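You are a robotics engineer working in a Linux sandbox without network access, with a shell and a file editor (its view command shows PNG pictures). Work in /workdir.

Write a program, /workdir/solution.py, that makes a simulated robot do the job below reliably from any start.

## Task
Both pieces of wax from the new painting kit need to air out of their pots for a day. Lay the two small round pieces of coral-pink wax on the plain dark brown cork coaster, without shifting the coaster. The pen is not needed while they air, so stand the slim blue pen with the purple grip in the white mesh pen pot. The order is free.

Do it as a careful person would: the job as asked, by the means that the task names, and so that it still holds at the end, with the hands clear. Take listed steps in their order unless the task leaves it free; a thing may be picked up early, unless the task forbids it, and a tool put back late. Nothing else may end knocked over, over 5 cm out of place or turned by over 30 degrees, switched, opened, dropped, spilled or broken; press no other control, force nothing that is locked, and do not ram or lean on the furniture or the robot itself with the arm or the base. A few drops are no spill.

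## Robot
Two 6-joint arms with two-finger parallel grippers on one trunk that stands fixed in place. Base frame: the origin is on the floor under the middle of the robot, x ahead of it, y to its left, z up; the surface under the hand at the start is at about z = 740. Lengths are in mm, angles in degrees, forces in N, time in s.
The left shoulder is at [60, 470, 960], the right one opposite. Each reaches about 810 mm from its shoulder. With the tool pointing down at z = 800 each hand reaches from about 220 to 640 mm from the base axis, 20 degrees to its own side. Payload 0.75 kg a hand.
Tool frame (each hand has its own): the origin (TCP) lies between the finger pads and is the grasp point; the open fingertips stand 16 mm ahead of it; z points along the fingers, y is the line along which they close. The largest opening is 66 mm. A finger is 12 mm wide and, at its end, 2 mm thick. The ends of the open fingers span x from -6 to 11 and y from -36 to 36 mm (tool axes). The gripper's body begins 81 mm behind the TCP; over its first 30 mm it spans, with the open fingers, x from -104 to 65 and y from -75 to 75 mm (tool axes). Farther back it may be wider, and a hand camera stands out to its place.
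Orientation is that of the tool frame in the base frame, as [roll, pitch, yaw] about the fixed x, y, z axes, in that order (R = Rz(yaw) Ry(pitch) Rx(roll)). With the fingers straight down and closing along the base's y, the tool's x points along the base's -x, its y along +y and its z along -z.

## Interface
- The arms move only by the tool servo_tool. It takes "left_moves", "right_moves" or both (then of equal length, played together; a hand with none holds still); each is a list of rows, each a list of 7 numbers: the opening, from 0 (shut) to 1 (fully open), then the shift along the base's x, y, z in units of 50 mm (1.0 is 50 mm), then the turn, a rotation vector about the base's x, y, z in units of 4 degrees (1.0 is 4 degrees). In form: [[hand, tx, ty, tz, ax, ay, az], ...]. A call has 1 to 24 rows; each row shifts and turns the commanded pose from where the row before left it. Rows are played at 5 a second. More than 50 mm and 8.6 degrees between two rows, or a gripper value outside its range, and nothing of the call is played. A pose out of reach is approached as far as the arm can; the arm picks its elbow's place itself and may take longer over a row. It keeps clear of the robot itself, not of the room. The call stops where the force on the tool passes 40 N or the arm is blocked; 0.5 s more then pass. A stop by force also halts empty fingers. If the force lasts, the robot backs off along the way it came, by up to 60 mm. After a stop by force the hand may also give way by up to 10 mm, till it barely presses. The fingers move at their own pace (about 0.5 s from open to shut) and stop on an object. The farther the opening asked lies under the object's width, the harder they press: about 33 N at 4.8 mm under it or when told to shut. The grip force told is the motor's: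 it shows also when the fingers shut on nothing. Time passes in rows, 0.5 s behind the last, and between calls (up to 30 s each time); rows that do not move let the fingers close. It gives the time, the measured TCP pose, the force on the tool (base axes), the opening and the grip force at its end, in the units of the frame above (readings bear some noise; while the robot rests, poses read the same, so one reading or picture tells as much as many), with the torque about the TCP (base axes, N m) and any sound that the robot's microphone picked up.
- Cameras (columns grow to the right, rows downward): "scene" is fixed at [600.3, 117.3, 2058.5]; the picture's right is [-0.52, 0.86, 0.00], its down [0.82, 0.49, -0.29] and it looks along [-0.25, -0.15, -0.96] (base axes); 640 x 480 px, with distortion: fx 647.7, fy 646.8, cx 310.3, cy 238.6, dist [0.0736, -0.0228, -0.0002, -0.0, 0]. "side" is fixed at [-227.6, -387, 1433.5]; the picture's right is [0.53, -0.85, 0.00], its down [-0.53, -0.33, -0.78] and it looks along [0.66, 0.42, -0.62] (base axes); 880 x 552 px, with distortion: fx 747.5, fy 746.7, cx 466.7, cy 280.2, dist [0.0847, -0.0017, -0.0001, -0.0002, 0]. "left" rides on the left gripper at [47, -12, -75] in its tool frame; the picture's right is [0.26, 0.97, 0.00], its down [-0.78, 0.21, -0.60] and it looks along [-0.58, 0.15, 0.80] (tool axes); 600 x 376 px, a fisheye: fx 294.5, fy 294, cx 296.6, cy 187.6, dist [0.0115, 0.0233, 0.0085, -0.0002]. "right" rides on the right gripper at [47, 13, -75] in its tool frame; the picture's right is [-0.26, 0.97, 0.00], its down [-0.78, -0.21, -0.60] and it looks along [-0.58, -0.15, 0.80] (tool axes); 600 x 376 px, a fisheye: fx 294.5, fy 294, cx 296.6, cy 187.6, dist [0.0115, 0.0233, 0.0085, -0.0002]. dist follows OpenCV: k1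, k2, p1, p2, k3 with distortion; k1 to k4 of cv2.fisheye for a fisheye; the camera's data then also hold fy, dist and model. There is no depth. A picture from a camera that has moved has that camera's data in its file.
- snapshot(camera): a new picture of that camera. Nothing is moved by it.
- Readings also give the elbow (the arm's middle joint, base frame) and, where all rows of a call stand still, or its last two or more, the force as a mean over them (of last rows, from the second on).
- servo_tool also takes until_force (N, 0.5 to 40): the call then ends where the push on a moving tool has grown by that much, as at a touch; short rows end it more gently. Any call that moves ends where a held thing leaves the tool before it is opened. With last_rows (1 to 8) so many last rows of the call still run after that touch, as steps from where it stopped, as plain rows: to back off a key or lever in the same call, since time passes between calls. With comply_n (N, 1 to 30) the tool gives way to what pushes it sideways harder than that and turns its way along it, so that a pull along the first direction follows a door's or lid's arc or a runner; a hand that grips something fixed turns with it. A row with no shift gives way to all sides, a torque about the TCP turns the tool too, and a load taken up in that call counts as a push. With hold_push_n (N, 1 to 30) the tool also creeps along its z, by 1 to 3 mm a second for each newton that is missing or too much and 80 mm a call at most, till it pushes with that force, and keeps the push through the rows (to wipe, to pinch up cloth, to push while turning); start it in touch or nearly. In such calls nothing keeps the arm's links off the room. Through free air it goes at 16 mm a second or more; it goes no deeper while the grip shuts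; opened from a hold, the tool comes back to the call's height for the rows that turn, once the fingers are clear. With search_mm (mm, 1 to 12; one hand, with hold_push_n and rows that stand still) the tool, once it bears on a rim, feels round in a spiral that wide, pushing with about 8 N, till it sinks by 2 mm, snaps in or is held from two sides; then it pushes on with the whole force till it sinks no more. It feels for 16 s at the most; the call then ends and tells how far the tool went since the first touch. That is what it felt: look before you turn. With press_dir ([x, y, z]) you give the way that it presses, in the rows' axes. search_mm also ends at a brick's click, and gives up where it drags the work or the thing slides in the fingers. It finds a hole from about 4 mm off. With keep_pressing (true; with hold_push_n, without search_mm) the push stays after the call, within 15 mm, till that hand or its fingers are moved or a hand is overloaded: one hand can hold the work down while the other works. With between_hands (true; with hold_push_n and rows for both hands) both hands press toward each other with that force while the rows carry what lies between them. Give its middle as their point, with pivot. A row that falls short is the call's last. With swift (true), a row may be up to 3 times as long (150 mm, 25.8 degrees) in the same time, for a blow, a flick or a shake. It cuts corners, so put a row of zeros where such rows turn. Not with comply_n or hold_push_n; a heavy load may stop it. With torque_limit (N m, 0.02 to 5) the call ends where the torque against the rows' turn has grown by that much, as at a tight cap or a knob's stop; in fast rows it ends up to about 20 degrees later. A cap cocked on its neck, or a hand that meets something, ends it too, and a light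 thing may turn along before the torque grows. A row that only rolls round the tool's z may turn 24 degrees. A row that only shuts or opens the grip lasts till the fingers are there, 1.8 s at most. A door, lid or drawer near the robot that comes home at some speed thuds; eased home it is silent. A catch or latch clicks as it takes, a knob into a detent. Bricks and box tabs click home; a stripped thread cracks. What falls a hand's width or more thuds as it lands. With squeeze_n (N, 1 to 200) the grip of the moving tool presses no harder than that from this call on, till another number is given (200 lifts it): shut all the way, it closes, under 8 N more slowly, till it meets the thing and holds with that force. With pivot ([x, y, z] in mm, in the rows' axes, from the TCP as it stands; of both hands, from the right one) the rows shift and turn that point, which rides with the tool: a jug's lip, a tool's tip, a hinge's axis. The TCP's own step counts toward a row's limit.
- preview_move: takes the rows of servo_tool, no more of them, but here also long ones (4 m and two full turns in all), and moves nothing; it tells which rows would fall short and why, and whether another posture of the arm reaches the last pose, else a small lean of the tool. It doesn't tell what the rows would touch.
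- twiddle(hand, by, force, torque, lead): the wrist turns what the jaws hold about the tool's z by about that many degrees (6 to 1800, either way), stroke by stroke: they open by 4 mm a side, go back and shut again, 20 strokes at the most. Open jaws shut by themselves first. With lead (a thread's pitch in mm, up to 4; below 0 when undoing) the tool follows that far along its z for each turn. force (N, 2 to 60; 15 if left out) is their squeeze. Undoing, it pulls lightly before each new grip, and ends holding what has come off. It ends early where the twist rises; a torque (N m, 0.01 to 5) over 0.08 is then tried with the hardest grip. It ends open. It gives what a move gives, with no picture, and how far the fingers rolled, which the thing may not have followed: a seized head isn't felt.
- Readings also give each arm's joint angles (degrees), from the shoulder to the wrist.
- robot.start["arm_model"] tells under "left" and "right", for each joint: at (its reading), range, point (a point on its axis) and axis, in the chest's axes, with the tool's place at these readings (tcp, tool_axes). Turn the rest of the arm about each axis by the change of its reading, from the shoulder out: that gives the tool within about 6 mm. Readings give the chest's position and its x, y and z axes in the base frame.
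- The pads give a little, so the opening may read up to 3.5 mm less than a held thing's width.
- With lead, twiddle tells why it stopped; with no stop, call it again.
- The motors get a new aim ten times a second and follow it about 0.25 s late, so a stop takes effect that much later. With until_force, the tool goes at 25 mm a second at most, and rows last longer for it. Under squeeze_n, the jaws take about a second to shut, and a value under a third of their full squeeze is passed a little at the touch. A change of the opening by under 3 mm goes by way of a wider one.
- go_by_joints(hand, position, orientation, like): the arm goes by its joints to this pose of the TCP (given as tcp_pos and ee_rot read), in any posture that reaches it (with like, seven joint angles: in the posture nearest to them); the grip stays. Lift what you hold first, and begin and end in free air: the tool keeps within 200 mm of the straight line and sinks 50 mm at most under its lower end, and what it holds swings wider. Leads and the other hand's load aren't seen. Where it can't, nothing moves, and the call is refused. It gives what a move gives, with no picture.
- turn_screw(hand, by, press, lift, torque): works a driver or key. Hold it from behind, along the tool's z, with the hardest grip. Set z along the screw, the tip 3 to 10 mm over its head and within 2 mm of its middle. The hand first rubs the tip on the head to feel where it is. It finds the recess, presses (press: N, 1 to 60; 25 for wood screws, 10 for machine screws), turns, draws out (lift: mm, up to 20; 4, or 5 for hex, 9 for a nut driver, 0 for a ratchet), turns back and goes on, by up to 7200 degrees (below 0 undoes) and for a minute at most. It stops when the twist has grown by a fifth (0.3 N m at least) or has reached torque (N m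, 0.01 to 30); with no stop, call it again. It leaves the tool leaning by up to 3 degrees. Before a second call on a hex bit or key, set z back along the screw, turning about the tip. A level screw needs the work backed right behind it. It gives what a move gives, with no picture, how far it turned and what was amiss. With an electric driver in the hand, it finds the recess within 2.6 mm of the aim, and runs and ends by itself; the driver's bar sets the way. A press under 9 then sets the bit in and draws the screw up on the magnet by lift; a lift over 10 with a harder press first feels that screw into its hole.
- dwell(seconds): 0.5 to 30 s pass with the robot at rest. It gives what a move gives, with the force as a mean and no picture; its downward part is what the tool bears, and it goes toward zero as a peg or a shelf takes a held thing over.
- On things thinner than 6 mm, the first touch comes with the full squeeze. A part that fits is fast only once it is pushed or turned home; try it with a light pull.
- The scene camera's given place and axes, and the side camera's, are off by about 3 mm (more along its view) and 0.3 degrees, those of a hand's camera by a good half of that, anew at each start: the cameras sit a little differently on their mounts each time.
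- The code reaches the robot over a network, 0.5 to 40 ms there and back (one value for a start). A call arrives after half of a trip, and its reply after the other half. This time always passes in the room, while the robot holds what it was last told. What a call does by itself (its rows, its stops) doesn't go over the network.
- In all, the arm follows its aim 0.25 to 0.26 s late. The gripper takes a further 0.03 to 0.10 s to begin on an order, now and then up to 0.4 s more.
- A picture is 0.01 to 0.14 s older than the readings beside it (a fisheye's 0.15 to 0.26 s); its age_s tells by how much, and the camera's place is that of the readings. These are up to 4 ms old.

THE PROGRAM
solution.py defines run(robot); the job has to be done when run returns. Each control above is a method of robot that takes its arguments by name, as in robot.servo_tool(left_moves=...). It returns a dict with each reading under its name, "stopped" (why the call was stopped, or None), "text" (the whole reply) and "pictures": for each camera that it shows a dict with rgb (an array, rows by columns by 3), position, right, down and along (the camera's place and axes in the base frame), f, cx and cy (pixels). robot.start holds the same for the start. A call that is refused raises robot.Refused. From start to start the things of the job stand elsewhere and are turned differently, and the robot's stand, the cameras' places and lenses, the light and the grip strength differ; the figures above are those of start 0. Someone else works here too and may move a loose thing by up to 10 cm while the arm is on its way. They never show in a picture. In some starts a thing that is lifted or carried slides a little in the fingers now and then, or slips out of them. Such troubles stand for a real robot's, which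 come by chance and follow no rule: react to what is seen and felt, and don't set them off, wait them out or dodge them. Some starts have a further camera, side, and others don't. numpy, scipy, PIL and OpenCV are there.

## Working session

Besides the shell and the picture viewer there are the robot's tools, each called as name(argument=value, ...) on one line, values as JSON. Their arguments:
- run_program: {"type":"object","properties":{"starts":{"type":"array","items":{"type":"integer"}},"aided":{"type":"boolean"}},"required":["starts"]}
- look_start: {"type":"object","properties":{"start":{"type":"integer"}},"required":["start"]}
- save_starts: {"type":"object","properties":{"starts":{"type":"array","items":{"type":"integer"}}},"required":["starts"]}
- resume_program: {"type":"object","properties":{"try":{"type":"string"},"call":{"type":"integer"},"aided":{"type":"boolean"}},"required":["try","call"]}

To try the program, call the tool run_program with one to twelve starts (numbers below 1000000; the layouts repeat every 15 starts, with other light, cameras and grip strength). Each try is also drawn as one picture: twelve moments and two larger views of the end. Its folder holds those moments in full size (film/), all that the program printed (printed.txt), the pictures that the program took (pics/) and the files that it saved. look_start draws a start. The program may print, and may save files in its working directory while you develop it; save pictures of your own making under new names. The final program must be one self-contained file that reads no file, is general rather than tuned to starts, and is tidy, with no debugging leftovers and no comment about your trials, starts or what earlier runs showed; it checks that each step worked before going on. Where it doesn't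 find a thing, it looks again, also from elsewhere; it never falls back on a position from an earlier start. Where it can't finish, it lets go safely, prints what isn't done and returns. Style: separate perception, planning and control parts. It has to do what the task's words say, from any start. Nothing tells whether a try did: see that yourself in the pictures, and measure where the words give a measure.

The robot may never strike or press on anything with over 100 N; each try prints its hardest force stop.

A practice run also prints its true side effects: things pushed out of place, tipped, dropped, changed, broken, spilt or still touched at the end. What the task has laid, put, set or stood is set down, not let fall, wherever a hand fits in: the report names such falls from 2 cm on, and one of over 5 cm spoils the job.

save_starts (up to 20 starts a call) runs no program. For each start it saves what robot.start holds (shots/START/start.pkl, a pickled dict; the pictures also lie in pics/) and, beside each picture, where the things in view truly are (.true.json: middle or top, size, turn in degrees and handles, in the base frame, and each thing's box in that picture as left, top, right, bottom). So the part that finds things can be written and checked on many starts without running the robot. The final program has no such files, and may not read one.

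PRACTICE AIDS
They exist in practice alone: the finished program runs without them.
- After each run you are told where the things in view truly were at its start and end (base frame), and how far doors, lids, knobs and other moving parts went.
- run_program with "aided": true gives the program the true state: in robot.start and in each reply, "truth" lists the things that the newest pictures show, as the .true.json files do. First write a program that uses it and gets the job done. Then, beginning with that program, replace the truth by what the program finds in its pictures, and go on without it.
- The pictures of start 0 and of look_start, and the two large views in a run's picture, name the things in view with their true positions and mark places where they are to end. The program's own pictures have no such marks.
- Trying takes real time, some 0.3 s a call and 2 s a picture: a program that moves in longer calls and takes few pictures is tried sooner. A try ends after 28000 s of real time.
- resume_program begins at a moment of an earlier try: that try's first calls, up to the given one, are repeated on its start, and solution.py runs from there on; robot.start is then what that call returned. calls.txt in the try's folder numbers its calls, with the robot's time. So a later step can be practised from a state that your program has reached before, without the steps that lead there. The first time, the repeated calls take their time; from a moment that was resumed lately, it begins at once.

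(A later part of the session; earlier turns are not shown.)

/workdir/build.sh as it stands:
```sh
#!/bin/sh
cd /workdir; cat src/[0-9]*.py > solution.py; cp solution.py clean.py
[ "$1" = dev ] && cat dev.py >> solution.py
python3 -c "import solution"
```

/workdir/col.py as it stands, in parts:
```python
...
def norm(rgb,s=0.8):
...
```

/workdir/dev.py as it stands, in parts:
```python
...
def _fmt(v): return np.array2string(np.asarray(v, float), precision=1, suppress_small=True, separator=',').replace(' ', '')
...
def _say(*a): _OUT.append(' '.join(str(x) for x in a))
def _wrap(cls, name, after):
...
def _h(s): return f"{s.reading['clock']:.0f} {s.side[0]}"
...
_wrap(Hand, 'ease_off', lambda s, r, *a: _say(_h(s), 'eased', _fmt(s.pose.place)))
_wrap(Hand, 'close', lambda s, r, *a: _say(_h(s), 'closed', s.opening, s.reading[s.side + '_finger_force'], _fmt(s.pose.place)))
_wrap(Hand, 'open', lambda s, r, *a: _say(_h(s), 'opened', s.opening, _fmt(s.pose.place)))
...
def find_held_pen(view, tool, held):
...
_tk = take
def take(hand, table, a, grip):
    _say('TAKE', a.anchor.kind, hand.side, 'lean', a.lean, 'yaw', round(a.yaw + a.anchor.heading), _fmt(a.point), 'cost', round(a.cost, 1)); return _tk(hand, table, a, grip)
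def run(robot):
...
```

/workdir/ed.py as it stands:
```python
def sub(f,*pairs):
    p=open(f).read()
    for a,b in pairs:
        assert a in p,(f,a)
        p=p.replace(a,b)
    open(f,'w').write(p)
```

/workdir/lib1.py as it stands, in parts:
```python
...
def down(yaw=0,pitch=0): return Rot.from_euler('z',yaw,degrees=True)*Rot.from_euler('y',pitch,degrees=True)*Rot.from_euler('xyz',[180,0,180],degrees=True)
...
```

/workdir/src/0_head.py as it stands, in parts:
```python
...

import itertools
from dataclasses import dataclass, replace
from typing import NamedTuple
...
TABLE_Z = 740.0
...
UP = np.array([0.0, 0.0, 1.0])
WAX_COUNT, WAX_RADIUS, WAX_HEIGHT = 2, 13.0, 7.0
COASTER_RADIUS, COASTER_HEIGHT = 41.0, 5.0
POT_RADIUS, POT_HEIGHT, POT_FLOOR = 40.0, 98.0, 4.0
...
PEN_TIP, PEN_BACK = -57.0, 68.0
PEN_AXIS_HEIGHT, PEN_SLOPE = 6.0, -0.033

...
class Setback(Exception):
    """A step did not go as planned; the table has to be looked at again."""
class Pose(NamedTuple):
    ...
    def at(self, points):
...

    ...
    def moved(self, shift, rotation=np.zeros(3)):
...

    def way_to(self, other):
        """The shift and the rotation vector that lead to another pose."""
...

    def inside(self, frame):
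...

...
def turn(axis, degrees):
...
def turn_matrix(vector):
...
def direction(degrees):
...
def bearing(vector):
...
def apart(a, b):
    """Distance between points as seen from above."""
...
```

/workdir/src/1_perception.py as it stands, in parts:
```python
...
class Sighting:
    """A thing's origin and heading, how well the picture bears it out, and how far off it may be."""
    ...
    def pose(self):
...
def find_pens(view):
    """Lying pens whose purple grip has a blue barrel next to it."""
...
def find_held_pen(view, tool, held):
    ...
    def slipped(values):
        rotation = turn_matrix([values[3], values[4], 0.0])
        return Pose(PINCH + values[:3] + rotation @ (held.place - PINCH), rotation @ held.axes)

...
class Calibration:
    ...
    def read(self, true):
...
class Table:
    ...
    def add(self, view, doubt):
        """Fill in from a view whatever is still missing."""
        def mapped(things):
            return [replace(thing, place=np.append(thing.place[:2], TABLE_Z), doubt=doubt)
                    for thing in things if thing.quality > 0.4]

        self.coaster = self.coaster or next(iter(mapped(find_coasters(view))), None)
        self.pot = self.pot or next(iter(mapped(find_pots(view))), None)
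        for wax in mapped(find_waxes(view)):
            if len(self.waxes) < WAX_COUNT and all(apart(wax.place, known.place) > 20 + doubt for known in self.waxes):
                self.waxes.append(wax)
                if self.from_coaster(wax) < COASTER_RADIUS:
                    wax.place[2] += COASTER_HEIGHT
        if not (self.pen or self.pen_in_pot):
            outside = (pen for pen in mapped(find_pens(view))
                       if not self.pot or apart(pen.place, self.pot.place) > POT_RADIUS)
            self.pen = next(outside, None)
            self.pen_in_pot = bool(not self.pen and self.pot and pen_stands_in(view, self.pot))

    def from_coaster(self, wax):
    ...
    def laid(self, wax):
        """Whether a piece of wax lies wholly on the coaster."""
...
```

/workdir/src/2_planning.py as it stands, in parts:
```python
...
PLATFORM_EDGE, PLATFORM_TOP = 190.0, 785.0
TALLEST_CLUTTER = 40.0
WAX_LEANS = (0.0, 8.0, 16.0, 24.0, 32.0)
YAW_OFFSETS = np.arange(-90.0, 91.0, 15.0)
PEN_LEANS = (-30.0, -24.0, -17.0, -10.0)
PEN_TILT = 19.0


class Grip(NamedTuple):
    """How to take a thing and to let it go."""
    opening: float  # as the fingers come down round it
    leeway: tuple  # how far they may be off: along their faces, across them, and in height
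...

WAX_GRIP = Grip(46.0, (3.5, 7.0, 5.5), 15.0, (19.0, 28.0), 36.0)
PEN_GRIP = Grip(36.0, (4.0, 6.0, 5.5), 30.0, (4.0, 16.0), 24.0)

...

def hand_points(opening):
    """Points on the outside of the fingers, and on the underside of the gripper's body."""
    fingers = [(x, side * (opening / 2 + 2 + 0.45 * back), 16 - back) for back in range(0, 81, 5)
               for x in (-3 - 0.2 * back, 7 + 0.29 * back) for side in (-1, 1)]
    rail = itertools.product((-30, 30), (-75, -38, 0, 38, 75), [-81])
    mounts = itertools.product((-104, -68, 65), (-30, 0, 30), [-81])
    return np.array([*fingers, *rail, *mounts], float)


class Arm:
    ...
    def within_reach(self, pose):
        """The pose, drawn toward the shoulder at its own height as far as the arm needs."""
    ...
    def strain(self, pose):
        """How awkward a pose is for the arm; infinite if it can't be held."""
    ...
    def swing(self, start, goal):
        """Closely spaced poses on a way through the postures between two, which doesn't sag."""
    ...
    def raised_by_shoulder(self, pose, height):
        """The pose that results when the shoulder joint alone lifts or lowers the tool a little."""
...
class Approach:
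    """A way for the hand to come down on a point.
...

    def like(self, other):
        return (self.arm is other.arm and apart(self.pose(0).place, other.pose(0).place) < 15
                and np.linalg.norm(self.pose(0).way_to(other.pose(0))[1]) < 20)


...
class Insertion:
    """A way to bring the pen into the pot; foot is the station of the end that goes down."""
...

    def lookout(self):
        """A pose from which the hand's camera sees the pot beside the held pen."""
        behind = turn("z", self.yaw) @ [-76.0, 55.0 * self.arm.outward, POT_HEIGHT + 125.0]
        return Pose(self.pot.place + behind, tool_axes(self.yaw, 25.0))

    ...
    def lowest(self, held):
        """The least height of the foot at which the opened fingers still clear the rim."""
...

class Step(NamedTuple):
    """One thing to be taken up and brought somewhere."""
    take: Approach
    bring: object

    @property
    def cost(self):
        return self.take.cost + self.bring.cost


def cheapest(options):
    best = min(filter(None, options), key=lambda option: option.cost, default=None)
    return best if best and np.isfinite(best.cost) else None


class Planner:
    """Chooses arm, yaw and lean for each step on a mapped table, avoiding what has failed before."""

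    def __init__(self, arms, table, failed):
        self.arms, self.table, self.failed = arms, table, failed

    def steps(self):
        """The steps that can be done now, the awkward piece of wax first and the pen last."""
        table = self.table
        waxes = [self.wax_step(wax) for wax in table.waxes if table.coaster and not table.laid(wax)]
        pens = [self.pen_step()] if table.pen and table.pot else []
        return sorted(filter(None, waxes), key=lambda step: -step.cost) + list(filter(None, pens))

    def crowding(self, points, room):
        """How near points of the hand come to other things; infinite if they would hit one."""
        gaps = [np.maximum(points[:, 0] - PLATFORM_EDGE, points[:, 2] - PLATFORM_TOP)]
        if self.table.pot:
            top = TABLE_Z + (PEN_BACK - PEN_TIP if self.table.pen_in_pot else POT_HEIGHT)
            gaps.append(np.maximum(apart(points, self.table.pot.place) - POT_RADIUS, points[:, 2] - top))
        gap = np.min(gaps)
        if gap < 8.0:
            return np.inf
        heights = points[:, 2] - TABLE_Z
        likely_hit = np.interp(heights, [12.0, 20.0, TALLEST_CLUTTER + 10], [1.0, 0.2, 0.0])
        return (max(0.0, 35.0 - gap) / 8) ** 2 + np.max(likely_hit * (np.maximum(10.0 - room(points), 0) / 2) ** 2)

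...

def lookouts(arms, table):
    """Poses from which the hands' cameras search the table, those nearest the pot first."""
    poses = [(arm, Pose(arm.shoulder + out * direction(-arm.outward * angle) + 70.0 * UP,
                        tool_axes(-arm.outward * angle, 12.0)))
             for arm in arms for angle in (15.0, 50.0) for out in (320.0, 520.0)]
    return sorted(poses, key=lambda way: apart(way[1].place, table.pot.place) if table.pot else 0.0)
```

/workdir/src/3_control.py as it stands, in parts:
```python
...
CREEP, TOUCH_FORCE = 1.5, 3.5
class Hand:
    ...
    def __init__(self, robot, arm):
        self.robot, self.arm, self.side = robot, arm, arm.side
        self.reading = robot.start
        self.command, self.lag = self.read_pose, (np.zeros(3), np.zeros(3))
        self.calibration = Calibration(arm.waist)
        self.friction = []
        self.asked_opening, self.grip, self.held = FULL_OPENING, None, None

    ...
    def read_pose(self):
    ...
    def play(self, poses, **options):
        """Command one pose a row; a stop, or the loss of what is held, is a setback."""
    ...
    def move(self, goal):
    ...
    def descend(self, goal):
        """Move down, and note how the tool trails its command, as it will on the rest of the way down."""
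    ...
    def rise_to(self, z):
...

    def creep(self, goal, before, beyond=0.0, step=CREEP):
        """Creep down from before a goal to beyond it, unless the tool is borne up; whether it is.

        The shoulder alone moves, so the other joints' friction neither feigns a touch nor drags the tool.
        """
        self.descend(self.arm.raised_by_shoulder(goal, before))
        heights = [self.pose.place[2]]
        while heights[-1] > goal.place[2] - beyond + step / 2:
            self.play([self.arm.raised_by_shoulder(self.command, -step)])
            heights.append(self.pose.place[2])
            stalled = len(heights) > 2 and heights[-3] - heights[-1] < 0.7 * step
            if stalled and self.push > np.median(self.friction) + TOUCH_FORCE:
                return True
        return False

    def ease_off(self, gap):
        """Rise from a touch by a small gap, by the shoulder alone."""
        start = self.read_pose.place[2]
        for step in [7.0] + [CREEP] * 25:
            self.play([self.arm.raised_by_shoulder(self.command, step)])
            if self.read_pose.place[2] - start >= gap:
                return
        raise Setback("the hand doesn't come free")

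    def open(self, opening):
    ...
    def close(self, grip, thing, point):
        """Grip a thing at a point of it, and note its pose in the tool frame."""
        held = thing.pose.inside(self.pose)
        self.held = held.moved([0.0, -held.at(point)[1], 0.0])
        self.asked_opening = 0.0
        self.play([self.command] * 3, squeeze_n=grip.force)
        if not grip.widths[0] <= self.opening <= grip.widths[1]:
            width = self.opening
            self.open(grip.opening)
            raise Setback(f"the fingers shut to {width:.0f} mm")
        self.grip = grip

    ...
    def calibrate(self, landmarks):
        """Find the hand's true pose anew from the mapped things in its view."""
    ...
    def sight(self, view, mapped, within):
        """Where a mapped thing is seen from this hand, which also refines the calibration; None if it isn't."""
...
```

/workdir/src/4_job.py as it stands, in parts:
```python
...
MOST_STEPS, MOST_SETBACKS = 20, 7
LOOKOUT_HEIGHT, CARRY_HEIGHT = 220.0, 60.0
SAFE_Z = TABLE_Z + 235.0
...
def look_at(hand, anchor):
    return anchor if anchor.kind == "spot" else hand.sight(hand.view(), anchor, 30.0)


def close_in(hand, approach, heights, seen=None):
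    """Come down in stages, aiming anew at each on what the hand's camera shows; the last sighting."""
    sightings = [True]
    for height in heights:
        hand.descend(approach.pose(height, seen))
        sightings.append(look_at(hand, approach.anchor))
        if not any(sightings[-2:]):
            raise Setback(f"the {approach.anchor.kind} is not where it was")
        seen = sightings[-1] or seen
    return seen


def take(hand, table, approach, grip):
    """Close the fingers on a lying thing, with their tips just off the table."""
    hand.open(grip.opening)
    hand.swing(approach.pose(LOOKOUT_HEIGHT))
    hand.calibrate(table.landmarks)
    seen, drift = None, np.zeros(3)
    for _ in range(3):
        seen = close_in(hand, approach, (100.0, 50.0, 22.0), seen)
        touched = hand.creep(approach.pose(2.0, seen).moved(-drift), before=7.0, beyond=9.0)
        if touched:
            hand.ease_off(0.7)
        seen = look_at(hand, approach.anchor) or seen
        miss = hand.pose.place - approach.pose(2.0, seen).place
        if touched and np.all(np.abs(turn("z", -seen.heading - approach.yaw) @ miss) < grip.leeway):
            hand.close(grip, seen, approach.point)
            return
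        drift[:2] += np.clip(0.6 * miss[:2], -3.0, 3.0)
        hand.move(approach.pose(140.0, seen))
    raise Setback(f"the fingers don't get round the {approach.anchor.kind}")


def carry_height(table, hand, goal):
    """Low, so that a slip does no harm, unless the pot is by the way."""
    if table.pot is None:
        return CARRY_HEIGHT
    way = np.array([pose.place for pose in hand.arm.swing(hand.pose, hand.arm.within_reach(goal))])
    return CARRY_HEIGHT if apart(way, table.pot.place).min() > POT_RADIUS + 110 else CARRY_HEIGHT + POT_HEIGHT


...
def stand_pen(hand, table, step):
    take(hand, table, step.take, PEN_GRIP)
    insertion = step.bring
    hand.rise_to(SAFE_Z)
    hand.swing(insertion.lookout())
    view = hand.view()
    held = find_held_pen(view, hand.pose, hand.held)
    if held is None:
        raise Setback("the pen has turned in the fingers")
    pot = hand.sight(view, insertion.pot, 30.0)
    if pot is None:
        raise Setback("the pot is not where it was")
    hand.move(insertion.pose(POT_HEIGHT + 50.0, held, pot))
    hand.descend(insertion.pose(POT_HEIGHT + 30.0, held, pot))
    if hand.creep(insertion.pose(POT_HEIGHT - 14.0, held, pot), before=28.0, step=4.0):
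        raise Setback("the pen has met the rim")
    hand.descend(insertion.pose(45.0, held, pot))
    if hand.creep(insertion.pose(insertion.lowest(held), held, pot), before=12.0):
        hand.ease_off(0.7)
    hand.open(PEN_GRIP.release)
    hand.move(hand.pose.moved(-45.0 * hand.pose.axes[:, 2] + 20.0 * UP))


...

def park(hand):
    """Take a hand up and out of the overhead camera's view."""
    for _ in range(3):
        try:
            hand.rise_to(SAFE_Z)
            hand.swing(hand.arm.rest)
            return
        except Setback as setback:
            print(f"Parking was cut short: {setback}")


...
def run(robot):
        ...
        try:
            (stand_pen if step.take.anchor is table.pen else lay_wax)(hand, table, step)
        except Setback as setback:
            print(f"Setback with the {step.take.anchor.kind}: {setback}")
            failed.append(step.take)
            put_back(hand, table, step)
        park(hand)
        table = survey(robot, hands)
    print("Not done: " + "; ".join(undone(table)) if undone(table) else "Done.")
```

```bash
cd /workdir && cp -r src src_v1 && cat > e1.py <<'E'
from ed import sub
import re
# ---------------- perception
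sub('src/1_perception.py',
('''        rotation = turn_matrix([values[3], values[4], 0.0])
''','''        rotation = turn_matrix(values[3] * held.axes[:, 2] + [0.0, values[4], 0.0])
'''),
('''            outside = (pen for pen in mapped(find_pens(view))
                       if not self.pot or apart(pen.place, self.pot.place) > POT_RADIUS)
''','''            outside = (pen for pen in mapped(find_pens(view))
                       if not self.pot or apart(pen.pose.at(PEN_LINE), self.pot.place).min() > POT_RADIUS - 5)
'''))
sub('src/0_head.py',
('''PEN_AXIS_HEIGHT, PEN_SLOPE''','''PEN_LINE = np.linspace([PEN_TIP, 0.0, 0.0], [PEN_BACK, 0.0, 0.0], 13)
PEN_AXIS_HEIGHT, PEN_SLOPE'''))
# ---------------- planning
p=open('src/2_planning.py').read()
a=p.index('class Step(NamedTuple)'); b=p.index('def lookouts')
p=p[:a]+'''class Step(NamedTuple):
    """One thing to be taken up and brought somewhere; onward is the cost of what is then left to do with it."""
    take: Approach
    bring: object
    onward: float = 0.0

    @property
    def cost(self):
        return self.take.cost + self.bring.cost + self.onward


def cheapest(options):
    best = min(filter(None, options), key=lambda option: option.cost, default=None)
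    return best if best and np.isfinite(best.cost) else None


class Planner:
    """Chooses arm, yaw and lean for each step on a mapped table, avoiding the ways that have failed before."""

    def __init__(self, arms, table, failed):
        self.arms, self.table = arms, table
        self.failed = [(way.arm, way.lookout()) for way in failed]

    def steps(self):
        """The steps that can be done now, the awkward piece of wax first and the pen last."""
        table = self.table
        waxes = [self.wax_step(wax) for wax in table.waxes if table.coaster and not table.laid(wax)]
        pens = [self.pen_step(table.pen)] if table.pen and table.pot else []
        return sorted(filter(None, waxes), key=lambda step: -step.cost) + list(filter(None, pens))

    def distrust(self, way):
        gaps = (way.lookout().way_to(pose) for arm, pose in self.failed if arm is way.arm)
        return 4.0 * sum(np.linalg.norm(shift) < 40 and np.linalg.norm(rotation) < 20 for shift, rotation in gaps)

    def crowding(self, points, room):
        """How near points of the hand come to other things; infinite if they would hit one."""
        gaps = [np.maximum(points[:, 0] - PLATFORM_EDGE, points[:, 2] - PLATFORM_TOP)]
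        if self.table.pot:
            top = TABLE_Z + (PEN_BACK - PEN_TIP if self.table.pen_in_pot else POT_HEIGHT)
            gaps.append(np.maximum(apart(points, self.table.pot.place) - POT_RADIUS, points[:, 2] - top))
        gap = np.min(gaps)
        if gap < 8.0:
            return np.inf
        heights = points[:, 2] - TABLE_Z
        likely_hit = np.interp(heights, [12.0, 20.0, TALLEST_CLUTTER + 10], [1.0, 0.2, 0.0])
        return (max(0.0, 35.0 - gap) / 8) ** 2 + np.max(likely_hit * (np.maximum(10.0 - room(points), 0) / 2) ** 2)

    def rated(self, approach, opening, room, dislike=0.0):
        arm, low = approach.arm, approach.pose(0.0)
        cost = arm.strain(low)
        if np.isfinite(cost):
            high, points = arm.within_reach(approach.pose(60.0)), hand_points(opening)
            cost = (max(cost, arm.strain(high)) + dislike + self.distrust(approach)
                    + self.crowding(np.concatenate([low.at(points), high.at(points)]), room))
        return replace(approach, cost=cost)

    def round_approaches(self, anchor, points, opening, room):
        """For each arm and lean, the best approach to any of some points, where the yaw is free."""
        return [cheapest(self.rated(Approach(arm, anchor, point, bearing(anchor.place - arm.shoulder) + offset, lean),
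                                    opening, room, (lean / 14) ** 2) for point in points for offset in YAW_OFFSETS)
                for arm in self.arms for lean in WAX_LEANS]

    def coaster_spots(self, wax):
        """Where on the coaster a piece may go so that both have room."""
        coaster = self.table.coaster
        on_top = COASTER_HEIGHT * UP
        for other in self.table.waxes:
            offset = self.table.from_coaster(other)
            if other is not wax and offset < COASTER_RADIUS:
                out = min((COASTER_RADIUS + WAX_RADIUS - offset) / 2, COASTER_RADIUS - WAX_RADIUS - 2)
                return [on_top + out * direction(bearing(coaster.place - other.place))]
        return [on_top + (COASTER_RADIUS + WAX_RADIUS) / 3 * direction(angle) for angle in range(0, 360, 45)]

    def wax_step(self, wax):
        """Bring a piece to the coaster, by way of a bare spot between the arms if that is easier."""
        def best(takes, brings):
            return cheapest(Step(take, bring) for take, bring in zip(takes, brings) if take and bring)

        table, middle = self.table, [np.zeros(3)]
        room, on_coaster = table.room(without=[wax]), table.room(without=[wax, table.coaster])
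        takes = self.round_approaches(wax, middle, WAX_GRIP.opening, on_coaster if wax.place[2] > TABLE_Z else room)
        brings = self.round_approaches(table.coaster, self.coaster_spots(wax), WAX_GRIP.release, on_coaster)
        cells = table.GRID.reshape(-1, 2)
        bare = cells[np.argmax(np.minimum(room(cells), 45.0) - 0.2 * apart(cells, BETWEEN_ARMS))]
        stops = self.round_approaches(Sighting("spot", np.append(bare, TABLE_Z)), middle, WAX_GRIP.opening, room)
        first, second = best(takes, stops), best(stops, brings)
        return cheapest([best(takes, brings), first and second and first._replace(onward=DETOUR_COST + second.cost)])

    def insertion(self, take, foot):
        """The best way into the pot with the pen taken so."""
        arm, pot = take.arm, self.table.pot
        held = take.anchor.pose.inside(take.pose(0.0))
        ways = [Insertion(arm, pot, bearing(pot.place - arm.shoulder) + offset, foot) for offset in YAW_OFFSETS]
        for way in ways:
            poses = arm.within_reach(way.lookout()), way.pose(POT_HEIGHT + 25.0, held), way.pose(POT_FLOOR, held)
            way.cost = max(map(arm.strain, poses)) + self.distrust(way)
        return cheapest(ways)

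    def pen_step(self, pen):
        """Bring the pen into the pot, first laying it in a handier way if that is easier.

        For the pot it is taken near one end, with the fingers leaning toward the other, which will go down.
        """
        room, holds = self.table.room(without=[pen]), []
        for arm, (station, foot, yaw, dislike), lean in itertools.product(self.arms, PEN_HOLDS, PEN_LEANS):
            take = Approach(arm, pen, np.array([station, 0.0, 0.0]), yaw, lean)
            holds.append((take, self.insertion(take, foot), dislike + ((lean - PEN_LEANS[0]) / 9) ** 2))

        def into_pot(anchor):
            return cheapest(Step(self.rated(replace(take, anchor=anchor), PEN_GRIP.opening, room, dislike), bring)
                            for take, bring, dislike in holds if bring)

        steps = [into_pot(pen)]
        if steps[0] is None or steps[0].cost > DETOUR_COST:
            takes = self.pen_takes(pen, room)
            for spot in pen_spots(room):
                onward = into_pot(spot)
                steps += [Step(take, self.rated(replace(take, anchor=spot), PEN_GRIP.opening, room),
                               DETOUR_COST + onward.cost + apart(spot.place, pen.place) / 200)
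                          for take in takes if onward]
        return cheapest(steps)

    def pen_takes(self, pen, room):
        """The few best ways to take the pen in order to lay it elsewhere."""
        ways = itertools.product(self.arms, (-25.0, -10.0, 15.0, 41.0), (0.0, 180.0), np.arange(-30.0, 31.0, 10.0))
        takes = [self.rated(Approach(arm, pen, np.array([station, 0.0, 0.0]), yaw, lean), PEN_GRIP.opening, room,
                            (lean / 25) ** 2 + ((station + 10) / 30) ** 2) for arm, station, yaw, lean in ways]
        return sorted(takes, key=lambda take: take.cost)[:6]


def pen_spots(room):
    """Bare places for the pen to lie in."""
    spots = (Sighting("spot", np.array([x, y, TABLE_Z]), heading) for x in (300.0, 350.0, 400.0)
             for y in np.arange(-300.0, 301.0, 60.0) for heading in range(0, 360, 45))
    return [spot for spot in spots if room(spot.pose.at(PEN_LINE)).min() > 28.0]


'''+p[b:]
open('src/2_planning.py','w').write(p)
sub('src/2_planning.py',
('''PEN_TILT = 19.0
''','''PEN_TILT = 19.0
# The station gripped, the end that goes down, the hand's yaw against the pen, and a cost.
PEN_HOLDS = (-25.0, PEN_BACK, 180.0, 0.0), (41.0, PEN_TIP, 0.0, 1.5)
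BETWEEN_ARMS, DETOUR_COST = (300.0, 0.0), 7.0
LOOKOUT_HEIGHT = 220.0
'''),
('''    def like(self, other):
        return (self.arm is other.arm and apart(self.pose(0).place, other.pose(0).place) < 15
                and np.linalg.norm(self.pose(0).way_to(other.pose(0))[1]) < 20)
''','''    def lookout(self):
        return self.pose(LOOKOUT_HEIGHT)
'''),
('''    def lookout(self):
        """A pose from which the hand's camera sees the pot beside the held pen."""
        behind = turn("z", self.yaw) @ [-76.0, 55.0 * self.arm.outward, POT_HEIGHT + 125.0]
''','''    def lookout(self, side=1.0):
        """A pose from which the hand's camera sees the pot to one side of the held pen."""
        behind = turn("z", self.yaw) @ [-76.0, 55.0 * side * self.arm.outward, POT_HEIGHT + 125.0]
'''),
('WAX_GRIP = Grip(46.0, (3.5, 7.0, 5.5),','WAX_GRIP = Grip(46.0, (3.5, 6.0, 8.0),'),
('PEN_GRIP = Grip(36.0, (4.0, 6.0, 5.5),','PEN_GRIP = Grip(36.0, (4.0, 6.0, 8.0),'),
('''def hand_points(opening):''','''@functools.cache
def hand_points(opening):'''))
sub('src/0_head.py',('import itertools\n','import functools\nimport itertools\n'))
# ---------------- control
sub('src/3_control.py',
('''        self.friction = []
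''','''        self.friction, self.touch_height = [], 3.0
'''),
('''    def creep(self, goal, before, beyond=0.0, step=CREEP):
        """Creep down from before a goal to beyond it, unless the tool is borne up; whether it is.

        The shoulder alone moves, so the other joints' friction neither feigns a touch nor drags the tool.
        """
''','''    def nod(self, *steps):
        """Go up or down by the shoulder alone, so that the other joints' friction neither shows nor drags the tool."""
        self.play([self.arm.raised_by_shoulder(self.command, height) for height in np.cumsum(steps)])

    def creep(self, goal, before, beyond=0.0, step=CREEP):
        """Creep down from before a goal to beyond it, unless the tool is borne up; whether it is."""
'''),
('''            self.play([self.arm.raised_by_shoulder(self.command, -step)])
''','''            self.nod(-step)
'''),
('''    def ease_off(self, gap):
        """Rise from a touch by a small gap, by the shoulder alone."""
        start = self.read_pose.place[2]
        for step in [7.0] + [CREEP] * 25:
            self.play([self.arm.raised_by_shoulder(self.command, step)])
            if self.read_pose.place[2] - start >= gap:
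                return
        raise Setback("the hand doesn't come free")
''','''    def relax(self):
        """Stop pressing after a touch; the joints' friction keeps the tool where it is."""
        self.nod(8.0)

    def ease_off(self):
        """Rise from a touch until the tool is just free."""
        start = self.read_pose.place[2]
        self.relax()
        for _ in range(25):
            if self.read_pose.place[2] - start >= 1.0:
                return
            self.nod(CREEP)
        raise Setback("the hand doesn't come free")

    def lift(self):
        self.nod(8.0, 8.0, 8.0, 8.0)
'''),
('''        """Grip a thing at a point of it, and note its pose in the tool frame."""
        held = thing.pose.inside(self.pose)
        self.held = held.moved([0.0, -held.at(point)[1], 0.0])
''','''        """Grip a thing at a point of it, which centres and squares it, and note its pose in the tool frame."""
        held = thing.pose.inside(self.pose)
        pinched = held.at(point) * [1.0, 0.0, 1.0]
        if thing.kind == "pen":
            along = held.axes[:, 0] * [1.0, 0.0, 1.0]
            held = held.moved(0.0, np.degrees(np.cross(held.axes[:, 0], along)))
        self.held = held.moved(pinched - held.at(point))
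'''))
# ---------------- job
p=open('src/4_job.py').read()
a=p.index('def close_in'); b=p.index('def park')
p=p[:a]+'''def close_in(hand, approach, heights, seen=None):
    """Come down in stages, aiming anew at each on what the hand's camera shows; the last sighting."""
    for height in heights:
        hand.descend(approach.pose(height, seen))
        seen = look_at(hand, approach.anchor)
    return seen


def take(hand, table, approach):
    """Close the fingers on a lying thing, with their tips at the table, and lift it."""
    grip = PEN_GRIP if approach.anchor.kind == "pen" else WAX_GRIP
    hand.open(grip.opening)
    hand.swing(approach.lookout())
    hand.calibrate(table.landmarks)
    seen, drift = None, np.zeros(3)
    for _ in range(3):
        seen = close_in(hand, approach, (100.0, 50.0, 25.0), seen)
        goal = approach.pose(hand.touch_height, seen)
        touched = hand.creep(goal.moved(-drift), before=8.0, beyond=9.0)
        early = hand.pose.place[2] - goal.place[2]
        hand.relax()
        seen = look_at(hand, approach.anchor)
        miss = hand.pose.place - approach.pose(3.0, seen).place
        fits = np.abs(turn("z", -seen.heading - approach.yaw) @ miss) < grip.leeway
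        if touched and fits[1:].all():
            hand.touch_height += early
            if fits[0]:
                hand.close(grip, seen, approach.point)
                return hand.lift()
        drift[:2] += np.clip(0.5 * (miss - hand.arm.raised_by_shoulder(goal, early).place + goal.place)[:2], -3, 3)
        hand.lift()
        hand.move(approach.pose(140.0, seen))
    raise Setback(f"the fingers don't get round the {approach.anchor.kind}")


def carry_height(table, hand, goal):
    """Low, so that a slip does no harm, unless the pot is by the way."""
    if table.pot is None:
        return CARRY_HEIGHT
    way = np.array([pose.place for pose in hand.arm.swing(hand.pose, hand.arm.within_reach(goal))])
    return CARRY_HEIGHT if apart(way, table.pot.place).min() > POT_RADIUS + 110 else CARRY_HEIGHT + POT_HEIGHT


def set_down(hand, table, approach, point):
    """Carry what is held to where an approach ends, lower its given point onto that, and let go."""
    approach = replace(approach, load=hand.held.at(point))
    above = approach.pose(carry_height(table, hand, approach.pose(CARRY_HEIGHT)))
    hand.rise_to(above.place[2])
    hand.swing(above)
    seen = close_in(hand, approach, (CARRY_HEIGHT - 20.0, 26.0), look_at(hand, approach.anchor))
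    if hand.creep(approach.pose(RELEASE_HEIGHT, seen), before=11.0):
        hand.ease_off()
    hand.open(hand.grip.release)
    hand.lift()


def stand_pen(hand, insertion):
    """Lower the held pen into the pot and let go."""
    hand.rise_to(SAFE_Z)
    for side in (1.0, -1.0):
        hand.swing(insertion.lookout(side))
        view = hand.view()
        held, pot = find_held_pen(view, hand.pose, hand.held), hand.sight(view, insertion.pot, 30.0)
        if held and pot:
            break
    else:
        raise Setback("the pot is not where it was" if held else "the pen has turned in the fingers")
    hand.move(insertion.pose(POT_HEIGHT + 50.0, held, pot))
    hand.descend(insertion.pose(POT_HEIGHT + 30.0, held, pot))
    if hand.creep(insertion.pose(POT_HEIGHT - 14.0, held, pot), before=28.0, step=4.0):
        raise Setback("the pen has met the rim")
    hand.descend(insertion.pose(35.0, held, pot))
    hand.view()
    if hand.creep(insertion.pose(insertion.lowest(held), held, pot), before=12.0):
        hand.ease_off()
    hand.view()
    hand.open(PEN_GRIP.release)
    hand.lift()
    hand.move(hand.pose.moved(-45.0 * hand.pose.axes[:, 2] + 20.0 * UP))


def carry_out(hand, table, step):
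    """Do a step; the way that failed, if one did."""
    way = step.take
    try:
        take(hand, table, way)
        way = step.bring
        if isinstance(way, Insertion):
            stand_pen(hand, way)
        else:
            set_down(hand, table, way, step.take.point)
        return None
    except Setback as setback:
        print(f"Setback with the {step.take.anchor.kind}: {setback}")
        return way if hand.grip else step.take


def put_back(hand, table, origin):
    """Lay whatever is still held where it came from."""
    for _ in range(3):
        if hand.grip is None:
            return
        try:
            hand.lift()
            if table.pot and apart(hand.pose.place, table.pot.place) < POT_RADIUS + 110:
                hand.rise_to(SAFE_Z + 25.0)
            set_down(hand, table, replace(origin, anchor=replace(origin.anchor, kind="spot")), origin.point)
        except Setback as setback:
            print(f"Putting it back was cut short: {setback}")


'''+p[b:]
open('src/4_job.py','w').write(p)
sub('src/4_job.py',
('LOOKOUT_HEIGHT, CARRY_HEIGHT = 220.0, 60.0','CARRY_HEIGHT, RELEASE_HEIGHT = 60.0, 3.5'),
('''    return anchor if anchor.kind == "spot" else hand.sight(hand.view(), anchor, 30.0)
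''','''    """Where the hand's camera shows a mapped thing; a bare spot is taken as mapped."""
    if anchor.kind == "spot":
        return anchor
    seen = hand.sight(hand.view(), anchor, 30.0) or hand.sight(hand.view(), anchor, 30.0)
    if seen is None:
        raise Setback(f"the {anchor.kind} is not where it was")
    return seen
'''),
('''        try:
            (stand_pen if step.take.anchor is table.pen else lay_wax)(hand, table, step)
        except Setback as setback:
            print(f"Setback with the {step.take.anchor.kind}: {setback}")
            failed.append(step.take)
            put_back(hand, table, step)
''','''        failure = carry_out(hand, table, step)
        if failure:
            failed.append(failure)
            put_back(hand, table, step.take)
'''),
('''            hand.rise_to(SAFE_Z)
            hand.swing(hand.arm.rest)''','''            hand.rise_to(SAFE_Z)
            hand.swing(hand.arm.rest)'''))
sub('dev.py',
('''def take(hand, table, a, grip):''','def take(hand, table, a):'),('return _tk(hand, table, a, grip)','return _tk(hand, table, a)'),
("_wrap(Hand, 'close'","_wrap(Hand, 'lift', lambda s, r, *a: _say(_h(s), 'lifted', _fmt(s.pose.place), 'th', round(float(s.touch_height),1)))\n_wrap(Hand, 'close'"))
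E
python3 e1.py && ./build.sh && time python3 tplan.py 0 15 | sed 's/ q\[[^]]*\]//g; s/\. / /g; s/\.\]/]/g' | grep -B1 -A1 -E 'spot|UNDONE'
```

```text
layout 2 2
   wax [ 333 -136] r lean 0 yo 0 c0.0 -> spot [292   0] [0 0] yo -30 c0.1
   wax [374 299] l lean 0 yo -30 c0.2 -> coaster [411 197] [ 13 -13] yo 0 c0.0
--
   wax [350 218] l lean 0 yo 0 c0.0 -> coaster [288  60] [ 0 18] yo 0 c0.0
   pen [ 354 -299] r lean -10 yo -37 c0.3 -> spot [ 350 -300] [-10   0] yo -30 c0.3
layout 4 2
--
   wax [277  40] l lean 0 yo 30 c0.2 -> coaster [411 265] [-13  13] yo 0 c0.0
   pen [385 -56] r lean 0 yo -9 c0.3 -> spot [ 300 -180] [-10   0] yo 130 c0.0
layout 5 2
   wax [405 -82] r lean 0 yo 0 c0.0 -> spot [300   0] [0 0] yo 0 c0.0
   wax [300   0] l lean 0 yo 0 c0.0 -> coaster [370 129] [ 13 -13] yo 0 c0.0
real	0m41.153s
user	0m40.780s
sys	0m0.529s
```

```bash
cd /workdir && ./build.sh dev
```

```text
(no output)
```

run_program(starts=[1,2,3,4,7], aided=true)

```text
start 1: the program ran to its end; ended at 236 s after 235 calls; force stops 0; side effects: none; picture: runs/007_start1/film.png
truly, at the start (base frame, mm): piece of pink wax middle [325.0, 114.0, 743.0], turned 122.0 degrees; round cork coaster middle [422.0, 101.0, 742.0], turned -61.0 degrees; piece of pink wax middle [342.0, -82.0, 743.0], turned 157.0 degrees; blue drill pen middle [276.0, -193.0, 746.0], turned -166.0 degrees; pen pot top [575.0, -232.0, 744.0], turned 15.0 degrees; clear wax pot middle [498.0, 190.0, 747.0], turned -90.0 degrees; lid of the clear wax pot middle [370.0, 300.0, 744.0], turned -90.0 degrees; white drill tray middle [520.0, 85.0, 745.0], turned -96.0 degrees; pen pot middle [575.0, -232.0, 789.0], turned 15.0 degrees; pink drill pen middle [350.0, -400.0, 746.0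], turned -90.0 degrees; clear wax pot middle [515.0, 235.0, 747.0], turned -90.0 degrees; small glazed dish middle [502.0, -28.0, 748.0], turned -90.0 degrees; lid of the clear wax pot middle [400.0, 350.0, 744.0], turned -90.0 degrees; red flat-backed gem middle [487.0, -443.0, 744.0], turned -90.0 degrees; multi-placer of the pink drill pen middle [350.0, -460.0, 744.0], turned -90.0 degrees; green flat-backed gem middle [506.0, -446.0, 744.0], turned -90.0 degrees
truly, at the end (base frame, mm): piece of pink wax middle [436.0, 87.0, 748.0], turned 145.0 degrees; round cork coaster middle [422.0, 101.0, 742.0], turned -61.0 degrees; piece of pink wax middle [407.0, 113.0, 748.0], turned 62.0 degrees; blue drill pen middle [574.0, -225.0, 799.0], turned -112.0 degrees; pen pot top [575.0, -232.0, 744.0], turned 15.0 degrees; multi-placer of the pink drill pen middle [350.0, -460.0, 744.0], turned -90.0 degrees; pink drill pen middle [350.0, -400.0, 746.0], turned -90.0 degrees; lid of the clear wax pot middle [400.0, 350.0, 744.0], turned -90.0 degrees; lid of the clear wax pot middle [370.0, 300.0, 744.0], turned -90.0 degrees; red flat-backed gem middle [487.0, -443.0, 744.0], turned -90.0 degrees; blue flat-backed gem middle [491.0, -470.0, 744.0], turned -90.0 degrees; yellow flat-backed gem middle [494.0, -497.0, 744.0], turned -90.0 degrees; green drill tray middle [500.0, -470.0, 745.0], turned -82.0 degrees; green flat-backed gem middle [506.0, -446.0, 744.0], turned -90.0 degrees; purple flat-backed gem middle [510.0, -473.0, 744.0], turned -90.0 degrees; orange flat-backed gem middle [513.0, -500.0, 744.0], turned -90.0 degrees
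truly, parts that move: upper arm of the tweezers turns from 0 (shut) to 3 (open) degrees: -0 at the start, -0 to -0 on the way, -0 at the end
Setback with the wax: the wax is not where it was
Done.

start 2: the program ran to its end; ended at 180 s after 172 calls; force stops 0; side effects: none; picture: runs/007_start2/film.png
truly, at the start (base frame, mm): piece of pink wax middle [374.0, 299.0, 743.0], turned 139.0 degrees; round cork coaster middle [411.0, 197.0, 742.0], turned -167.0 degrees; piece of pink wax middle [333.0, -136.0, 743.0], turned 169.0 degrees; blue drill pen middle [345.0, -35.0, 746.0], turned -89.0 degrees; pen pot top [482.0, -118.0, 744.0], turned -9.0 degrees; multi-placer of the blue drill pen middle [346.0, -95.0, 744.0], turned -89.0 degrees; pen pot middle [482.0, -118.0, 789.0], turned -9.0 degrees; lid of the clear wax pot middle [370.0, 350.0, 744.0], turned -90.0 degrees; pink drill pen middle [350.0, -350.0, 746.0], turned -90.0 degrees; clear wax pot middle [498.0, 240.0, 747.0], turned -90.0 degrees; clear wax pot middle [515.0, 285.0, 747.0], turned -90.0 degrees; small glazed dish middle [502.0, 22.0, 748.0], turned -90.0 degrees; lid of the clear wax pot middle [400.0, 400.0, 744.0], turned -90.0 degrees; white drill tray middle [520.0, 135.0, 745.0], turned -96.0 degrees; cream drawstring pouch middle [548.0, 378.0, 753.0]; multi-placer of the pink drill pen middle [350.0, -410.0, 744.0], turned -90.0 degrees
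truly, at the end (base frame, mm): piece of pink wax middle [391.0, 199.0, 748.0], turned -140.0 degrees; round cork coaster middle [411.0, 197.0, 742.0], turned -167.0 degrees; piece of pink wax middle [427.0, 197.0, 748.0], turned -149.0 degrees; blue drill pen middle [483.0, -117.0, 792.0], turned -5.0 degrees; pen pot top [482.0, -118.0, 744.0], turned -9.0 degrees; multi-placer of the pink drill pen middle [350.0, -410.0, 744.0], turned -90.0 degrees; pink drill pen middle [350.0, -350.0, 746.0], turned -90.0 degrees; lid of the clear wax pot middle [400.0, 400.0, 744.0], turned -90.0 degrees; lid of the clear wax pot middle [370.0, 350.0, 744.0], turned -90.0 degrees; yellow flat-backed gem middle [494.0, -447.0, 744.0], turned -90.0 degrees; blue flat-backed gem middle [491.0, -420.0, 744.0], turned -90.0 degrees; red flat-backed gem middle [487.0, -393.0, 744.0], turned -90.0 degrees; green drill tray middle [500.0, -420.0, 745.0], turned -82.0 degrees; orange flat-backed gem middle [513.0, -450.0, 744.0], turned -90.0 degrees; purple flat-backed gem middle [510.0, -423.0, 744.0], turned -90.0 degrees; green flat-backed gem middle [506.0, -396.0, 744.0], turned -90.0 degrees
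truly, parts that move: upper arm of the tweezers turns from 0 (shut) to 3 (open) degrees: -0 at the start, -0 to -0 on the way, -0 at the end
Done.

start 3: the program ran to its end; ended at 207 s after 210 calls; force stops 0; side effects: none; picture: runs/007_start3/film.png
truly, at the start (base frame, mm): piece of pink wax middle [350.0, 218.0, 743.0], turned -154.0 degrees; round cork coaster middle [288.0, 60.0, 742.0], turned -172.0 degrees; piece of pink wax middle [358.0, -68.0, 743.0], turned -125.0 degrees; blue drill pen middle [354.0, -299.0, 746.0], turned -7.0 degrees; pen pot top [473.0, -197.0, 744.0], turned -163.0 degrees; pen pot middle [473.0, -197.0, 789.0], turned -163.0 degrees; multi-placer of the blue drill pen middle [414.0, -306.0, 744.0], turned -7.0 degrees; clear wax pot middle [498.0, 190.0, 747.0], turned -90.0 degrees; white drill tray middle [520.0, 85.0, 745.0], turned -96.0 degrees; lid of the clear wax pot middle [370.0, 300.0, 744.0], turned -90.0 degrees; pink drill pen middle [350.0, -400.0, 746.0], turned -90.0 degrees; small glazed dish middle [502.0, -28.0, 748.0], turned -90.0 degrees; clear wax pot middle [515.0, 235.0, 747.0], turned -90.0 degrees; lid of the clear wax pot middle [400.0, 350.0, 744.0], turned -90.0 degrees; multi-placer of the pink drill pen middle [350.0, -460.0, 744.0], turned -90.0 degrees; red flat-backed gem middle [487.0, -443.0, 744.0], turned -90.0 degrees
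truly, at the end (base frame, mm): piece of pink wax middle [286.0, 79.0, 748.0], turned -173.0 degrees; round cork coaster middle [288.0, 60.0, 742.0], turned -172.0 degrees; piece of pink wax middle [288.0, 42.0, 748.0], turned -96.0 degrees; blue drill pen middle [468.0, -198.0, 791.0], turned -51.0 degrees; pen pot top [473.0, -197.0, 744.0], turned -163.0 degrees; multi-placer of the pink drill pen middle [350.0, -460.0, 744.0], turned -90.0 degrees; pink drill pen middle [350.0, -400.0, 746.0], turned -90.0 degrees; lid of the clear wax pot middle [400.0, 350.0, 744.0], turned -90.0 degrees; lid of the clear wax pot middle [370.0, 300.0, 744.0], turned -90.0 degrees; blue flat-backed gem middle [491.0, -470.0, 744.0], turned -90.0 degrees; red flat-backed gem middle [487.0, -443.0, 744.0], turned -90.0 degrees; yellow flat-backed gem middle [494.0, -497.0, 744.0], turned -90.0 degrees; green drill tray middle [500.0, -470.0, 745.0], turned -82.0 degrees; green flat-backed gem middle [506.0, -446.0, 744.0], turned -90.0 degrees; purple flat-backed gem middle [510.0, -473.0, 744.0], turned -90.0 degrees; orange flat-backed gem middle [513.0, -500.0, 744.0], turned -90.0 degrees
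truly, parts that move: upper arm of the tweezers turns from 0 (shut) to 3 (open) degrees: -0 at the start, -0 to -0 on the way, -0 at the end
Setback with the wax: the wax is not where it was
Done.

start 4: the program ran to its end; ended at 181 s after 185 calls; force stops 0; side effects: none; picture: runs/007_start4/film.png
truly, at the start (base frame, mm): piece of pink wax middle [304.0, 285.0, 743.0], turned 120.0 degrees; round cork coaster middle [411.0, 265.0, 742.0], turned -64.0 degrees; piece of pink wax middle [277.0, 40.0, 743.0], turned 40.0 degrees; blue drill pen middle [385.0, -56.0, 746.0], turned -137.0 degrees; pen pot top [592.0, -134.0, 744.0], turned 77.0 degrees; multi-placer of the blue drill pen middle [341.0, -97.0, 744.0], turned -137.0 degrees; pen pot middle [592.0, -134.0, 789.0], turned 77.0 degrees; pink drill pen middle [350.0, -300.0, 746.0], turned -90.0 degrees; small glazed dish middle [502.0, 72.0, 748.0], turned -90.0 degrees; red flat-backed gem middle [487.0, -343.0, 744.0], turned -90.0 degrees; green flat-backed gem middle [506.0, -346.0, 744.0], turned -90.0 degrees; multi-placer of the pink drill pen middle [350.0, -360.0, 744.0], turned -90.0 degrees; blue flat-backed gem middle [491.0, -370.0, 744.0], turned -90.0 degrees; green drill tray middle [500.0, -370.0, 745.0], turned -82.0 degrees; purple flat-backed gem middle [510.0, -373.0, 744.0], turned -90.0 degrees; clear wax pot middle [498.0, 290.0, 747.0], turned -90.0 degrees
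truly, at the end (base frame, mm): piece of pink wax middle [428.0, 251.0, 748.0], turned 171.0 degrees; round cork coaster middle [411.0, 265.0, 742.0], turned -64.0 degrees; piece of pink wax middle [396.0, 279.0, 748.0], turned 28.0 degrees; blue drill pen middle [596.0, -129.0, 799.0], turned -136.0 degrees; lid of the clear wax pot middle [370.0, 400.0, 744.0], turned -90.0 degrees; lid of the clear wax pot middle [400.0, 450.0, 744.0], turned -90.0 degrees; multi-placer of the pink drill pen middle [350.0, -360.0, 744.0], turned -90.0 degrees; pink drill pen middle [350.0, -300.0, 746.0], turned -90.0 degrees; yellow flat-backed gem middle [494.0, -397.0, 744.0], turned -90.0 degrees; cream drawstring pouch middle [548.0, 428.0, 753.0]; gummed plywood gem blank middle [510.0, -495.0, 742.0], turned -90.0 degrees; blue flat-backed gem middle [491.0, -370.0, 744.0], turned -90.0 degrees; orange flat-backed gem middle [513.0, -400.0, 744.0], turned -90.0 degrees; green drill tray middle [500.0, -370.0, 745.0], turned -82.0 degrees; red flat-backed gem middle [487.0, -343.0, 744.0], turned -90.0 degrees; clear wax pot middle [515.0, 335.0, 747.0], turned -90.0 degrees
truly, parts that move: upper arm of the tweezers turns from 0 (shut) to 3 (open) degrees: -0 at the start, -0 to -0 on the way, -0 at the end
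Done.

start 7: the program ran to its end; ended at 366 s after 394 calls; force stops 0; side effects: none; picture: runs/007_start7/film.png
truly, at the start (base frame, mm): piece of pink wax middle [300.0, 204.0, 743.0], turned -133.0 degrees; round cork coaster middle [418.0, 185.0, 742.0], turned -147.0 degrees; piece of pink wax middle [441.0, -34.0, 743.0], turned -49.0 degrees; blue drill pen middle [325.0, -125.0, 746.0], turned 145.0 degrees; pen pot top [497.0, -163.0, 744.0], turned 173.0 degrees; multi-placer of the blue drill pen middle [276.0, -90.0, 744.0], turned 145.0 degrees; pen pot middle [497.0, -163.0, 789.0], turned 173.0 degrees; pink drill pen middle [350.0, -300.0, 746.0], turned -90.0 degrees; multi-placer of the pink drill pen middle [350.0, -360.0, 744.0], turned -90.0 degrees; small glazed dish middle [502.0, 72.0, 748.0], turned -90.0 degrees; white drill tray middle [520.0, 185.0, 745.0], turned -96.0 degrees; clear wax pot middle [498.0, 290.0, 747.0], turned -90.0 degrees; red flat-backed gem middle [487.0, -343.0, 744.0], turned -90.0 degrees; lid of the clear wax pot middle [370.0, 400.0, 744.0], turned -90.0 degrees; green flat-backed gem middle [506.0, -346.0, 744.0], turned -90.0 degrees; blue flat-backed gem middle [491.0, -370.0, 744.0], turned -90.0 degrees
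truly, at the end (base frame, mm): piece of pink wax middle [400.0, 194.0, 748.0], turned -94.0 degrees; round cork coaster middle [418.0, 185.0, 742.0], turned -147.0 degrees; piece of pink wax middle [433.0, 177.0, 748.0], turned -29.0 degrees; blue drill pen middle [301.0, -15.0, 746.0], turned 126.0 degrees; pen pot top [497.0, -163.0, 744.0], turned 173.0 degrees; lid of the clear wax pot middle [370.0, 400.0, 744.0], turned -90.0 degrees; lid of the clear wax pot middle [400.0, 450.0, 744.0], turned -90.0 degrees; multi-placer of the pink drill pen middle [350.0, -360.0, 744.0], turned -90.0 degrees; pink drill pen middle [350.0, -300.0, 746.0], turned -90.0 degrees; yellow flat-backed gem middle [494.0, -397.0, 744.0], turned -90.0 degrees; blue flat-backed gem middle [491.0, -370.0, 744.0], turned -90.0 degrees; gummed plywood gem blank middle [510.0, -495.0, 742.0], turned -90.0 degrees; green drill tray middle [500.0, -370.0, 745.0], turned -82.0 degrees; orange flat-backed gem middle [513.0, -400.0, 744.0], turned -90.0 degrees; red flat-backed gem middle [487.0, -343.0, 744.0], turned -90.0 degrees; purple flat-backed gem middle [510.0, -373.0, 744.0], turned -90.0 degrees
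truly, parts that move: upper arm of the tweezers turns from 0 (shut) to 3 (open) degrees: -0 at the start, -0 to -0 on the way, -0 at the end
Setback with the wax: the wax is not where it was
Setback with the pen: a move was refused: row 1 steps farther than a row can; nothing moved
Setback with the pen: the pen is not where it was
Setback with the pen: the pen is not where it was
Setback with the pen: the pen is not where it was
Setback with the pen: the pen is not where it was
Setback with the pen: a move was refused: row 1 steps farther than a row can; nothing moved
Not done: the pen not seen in the pot
```

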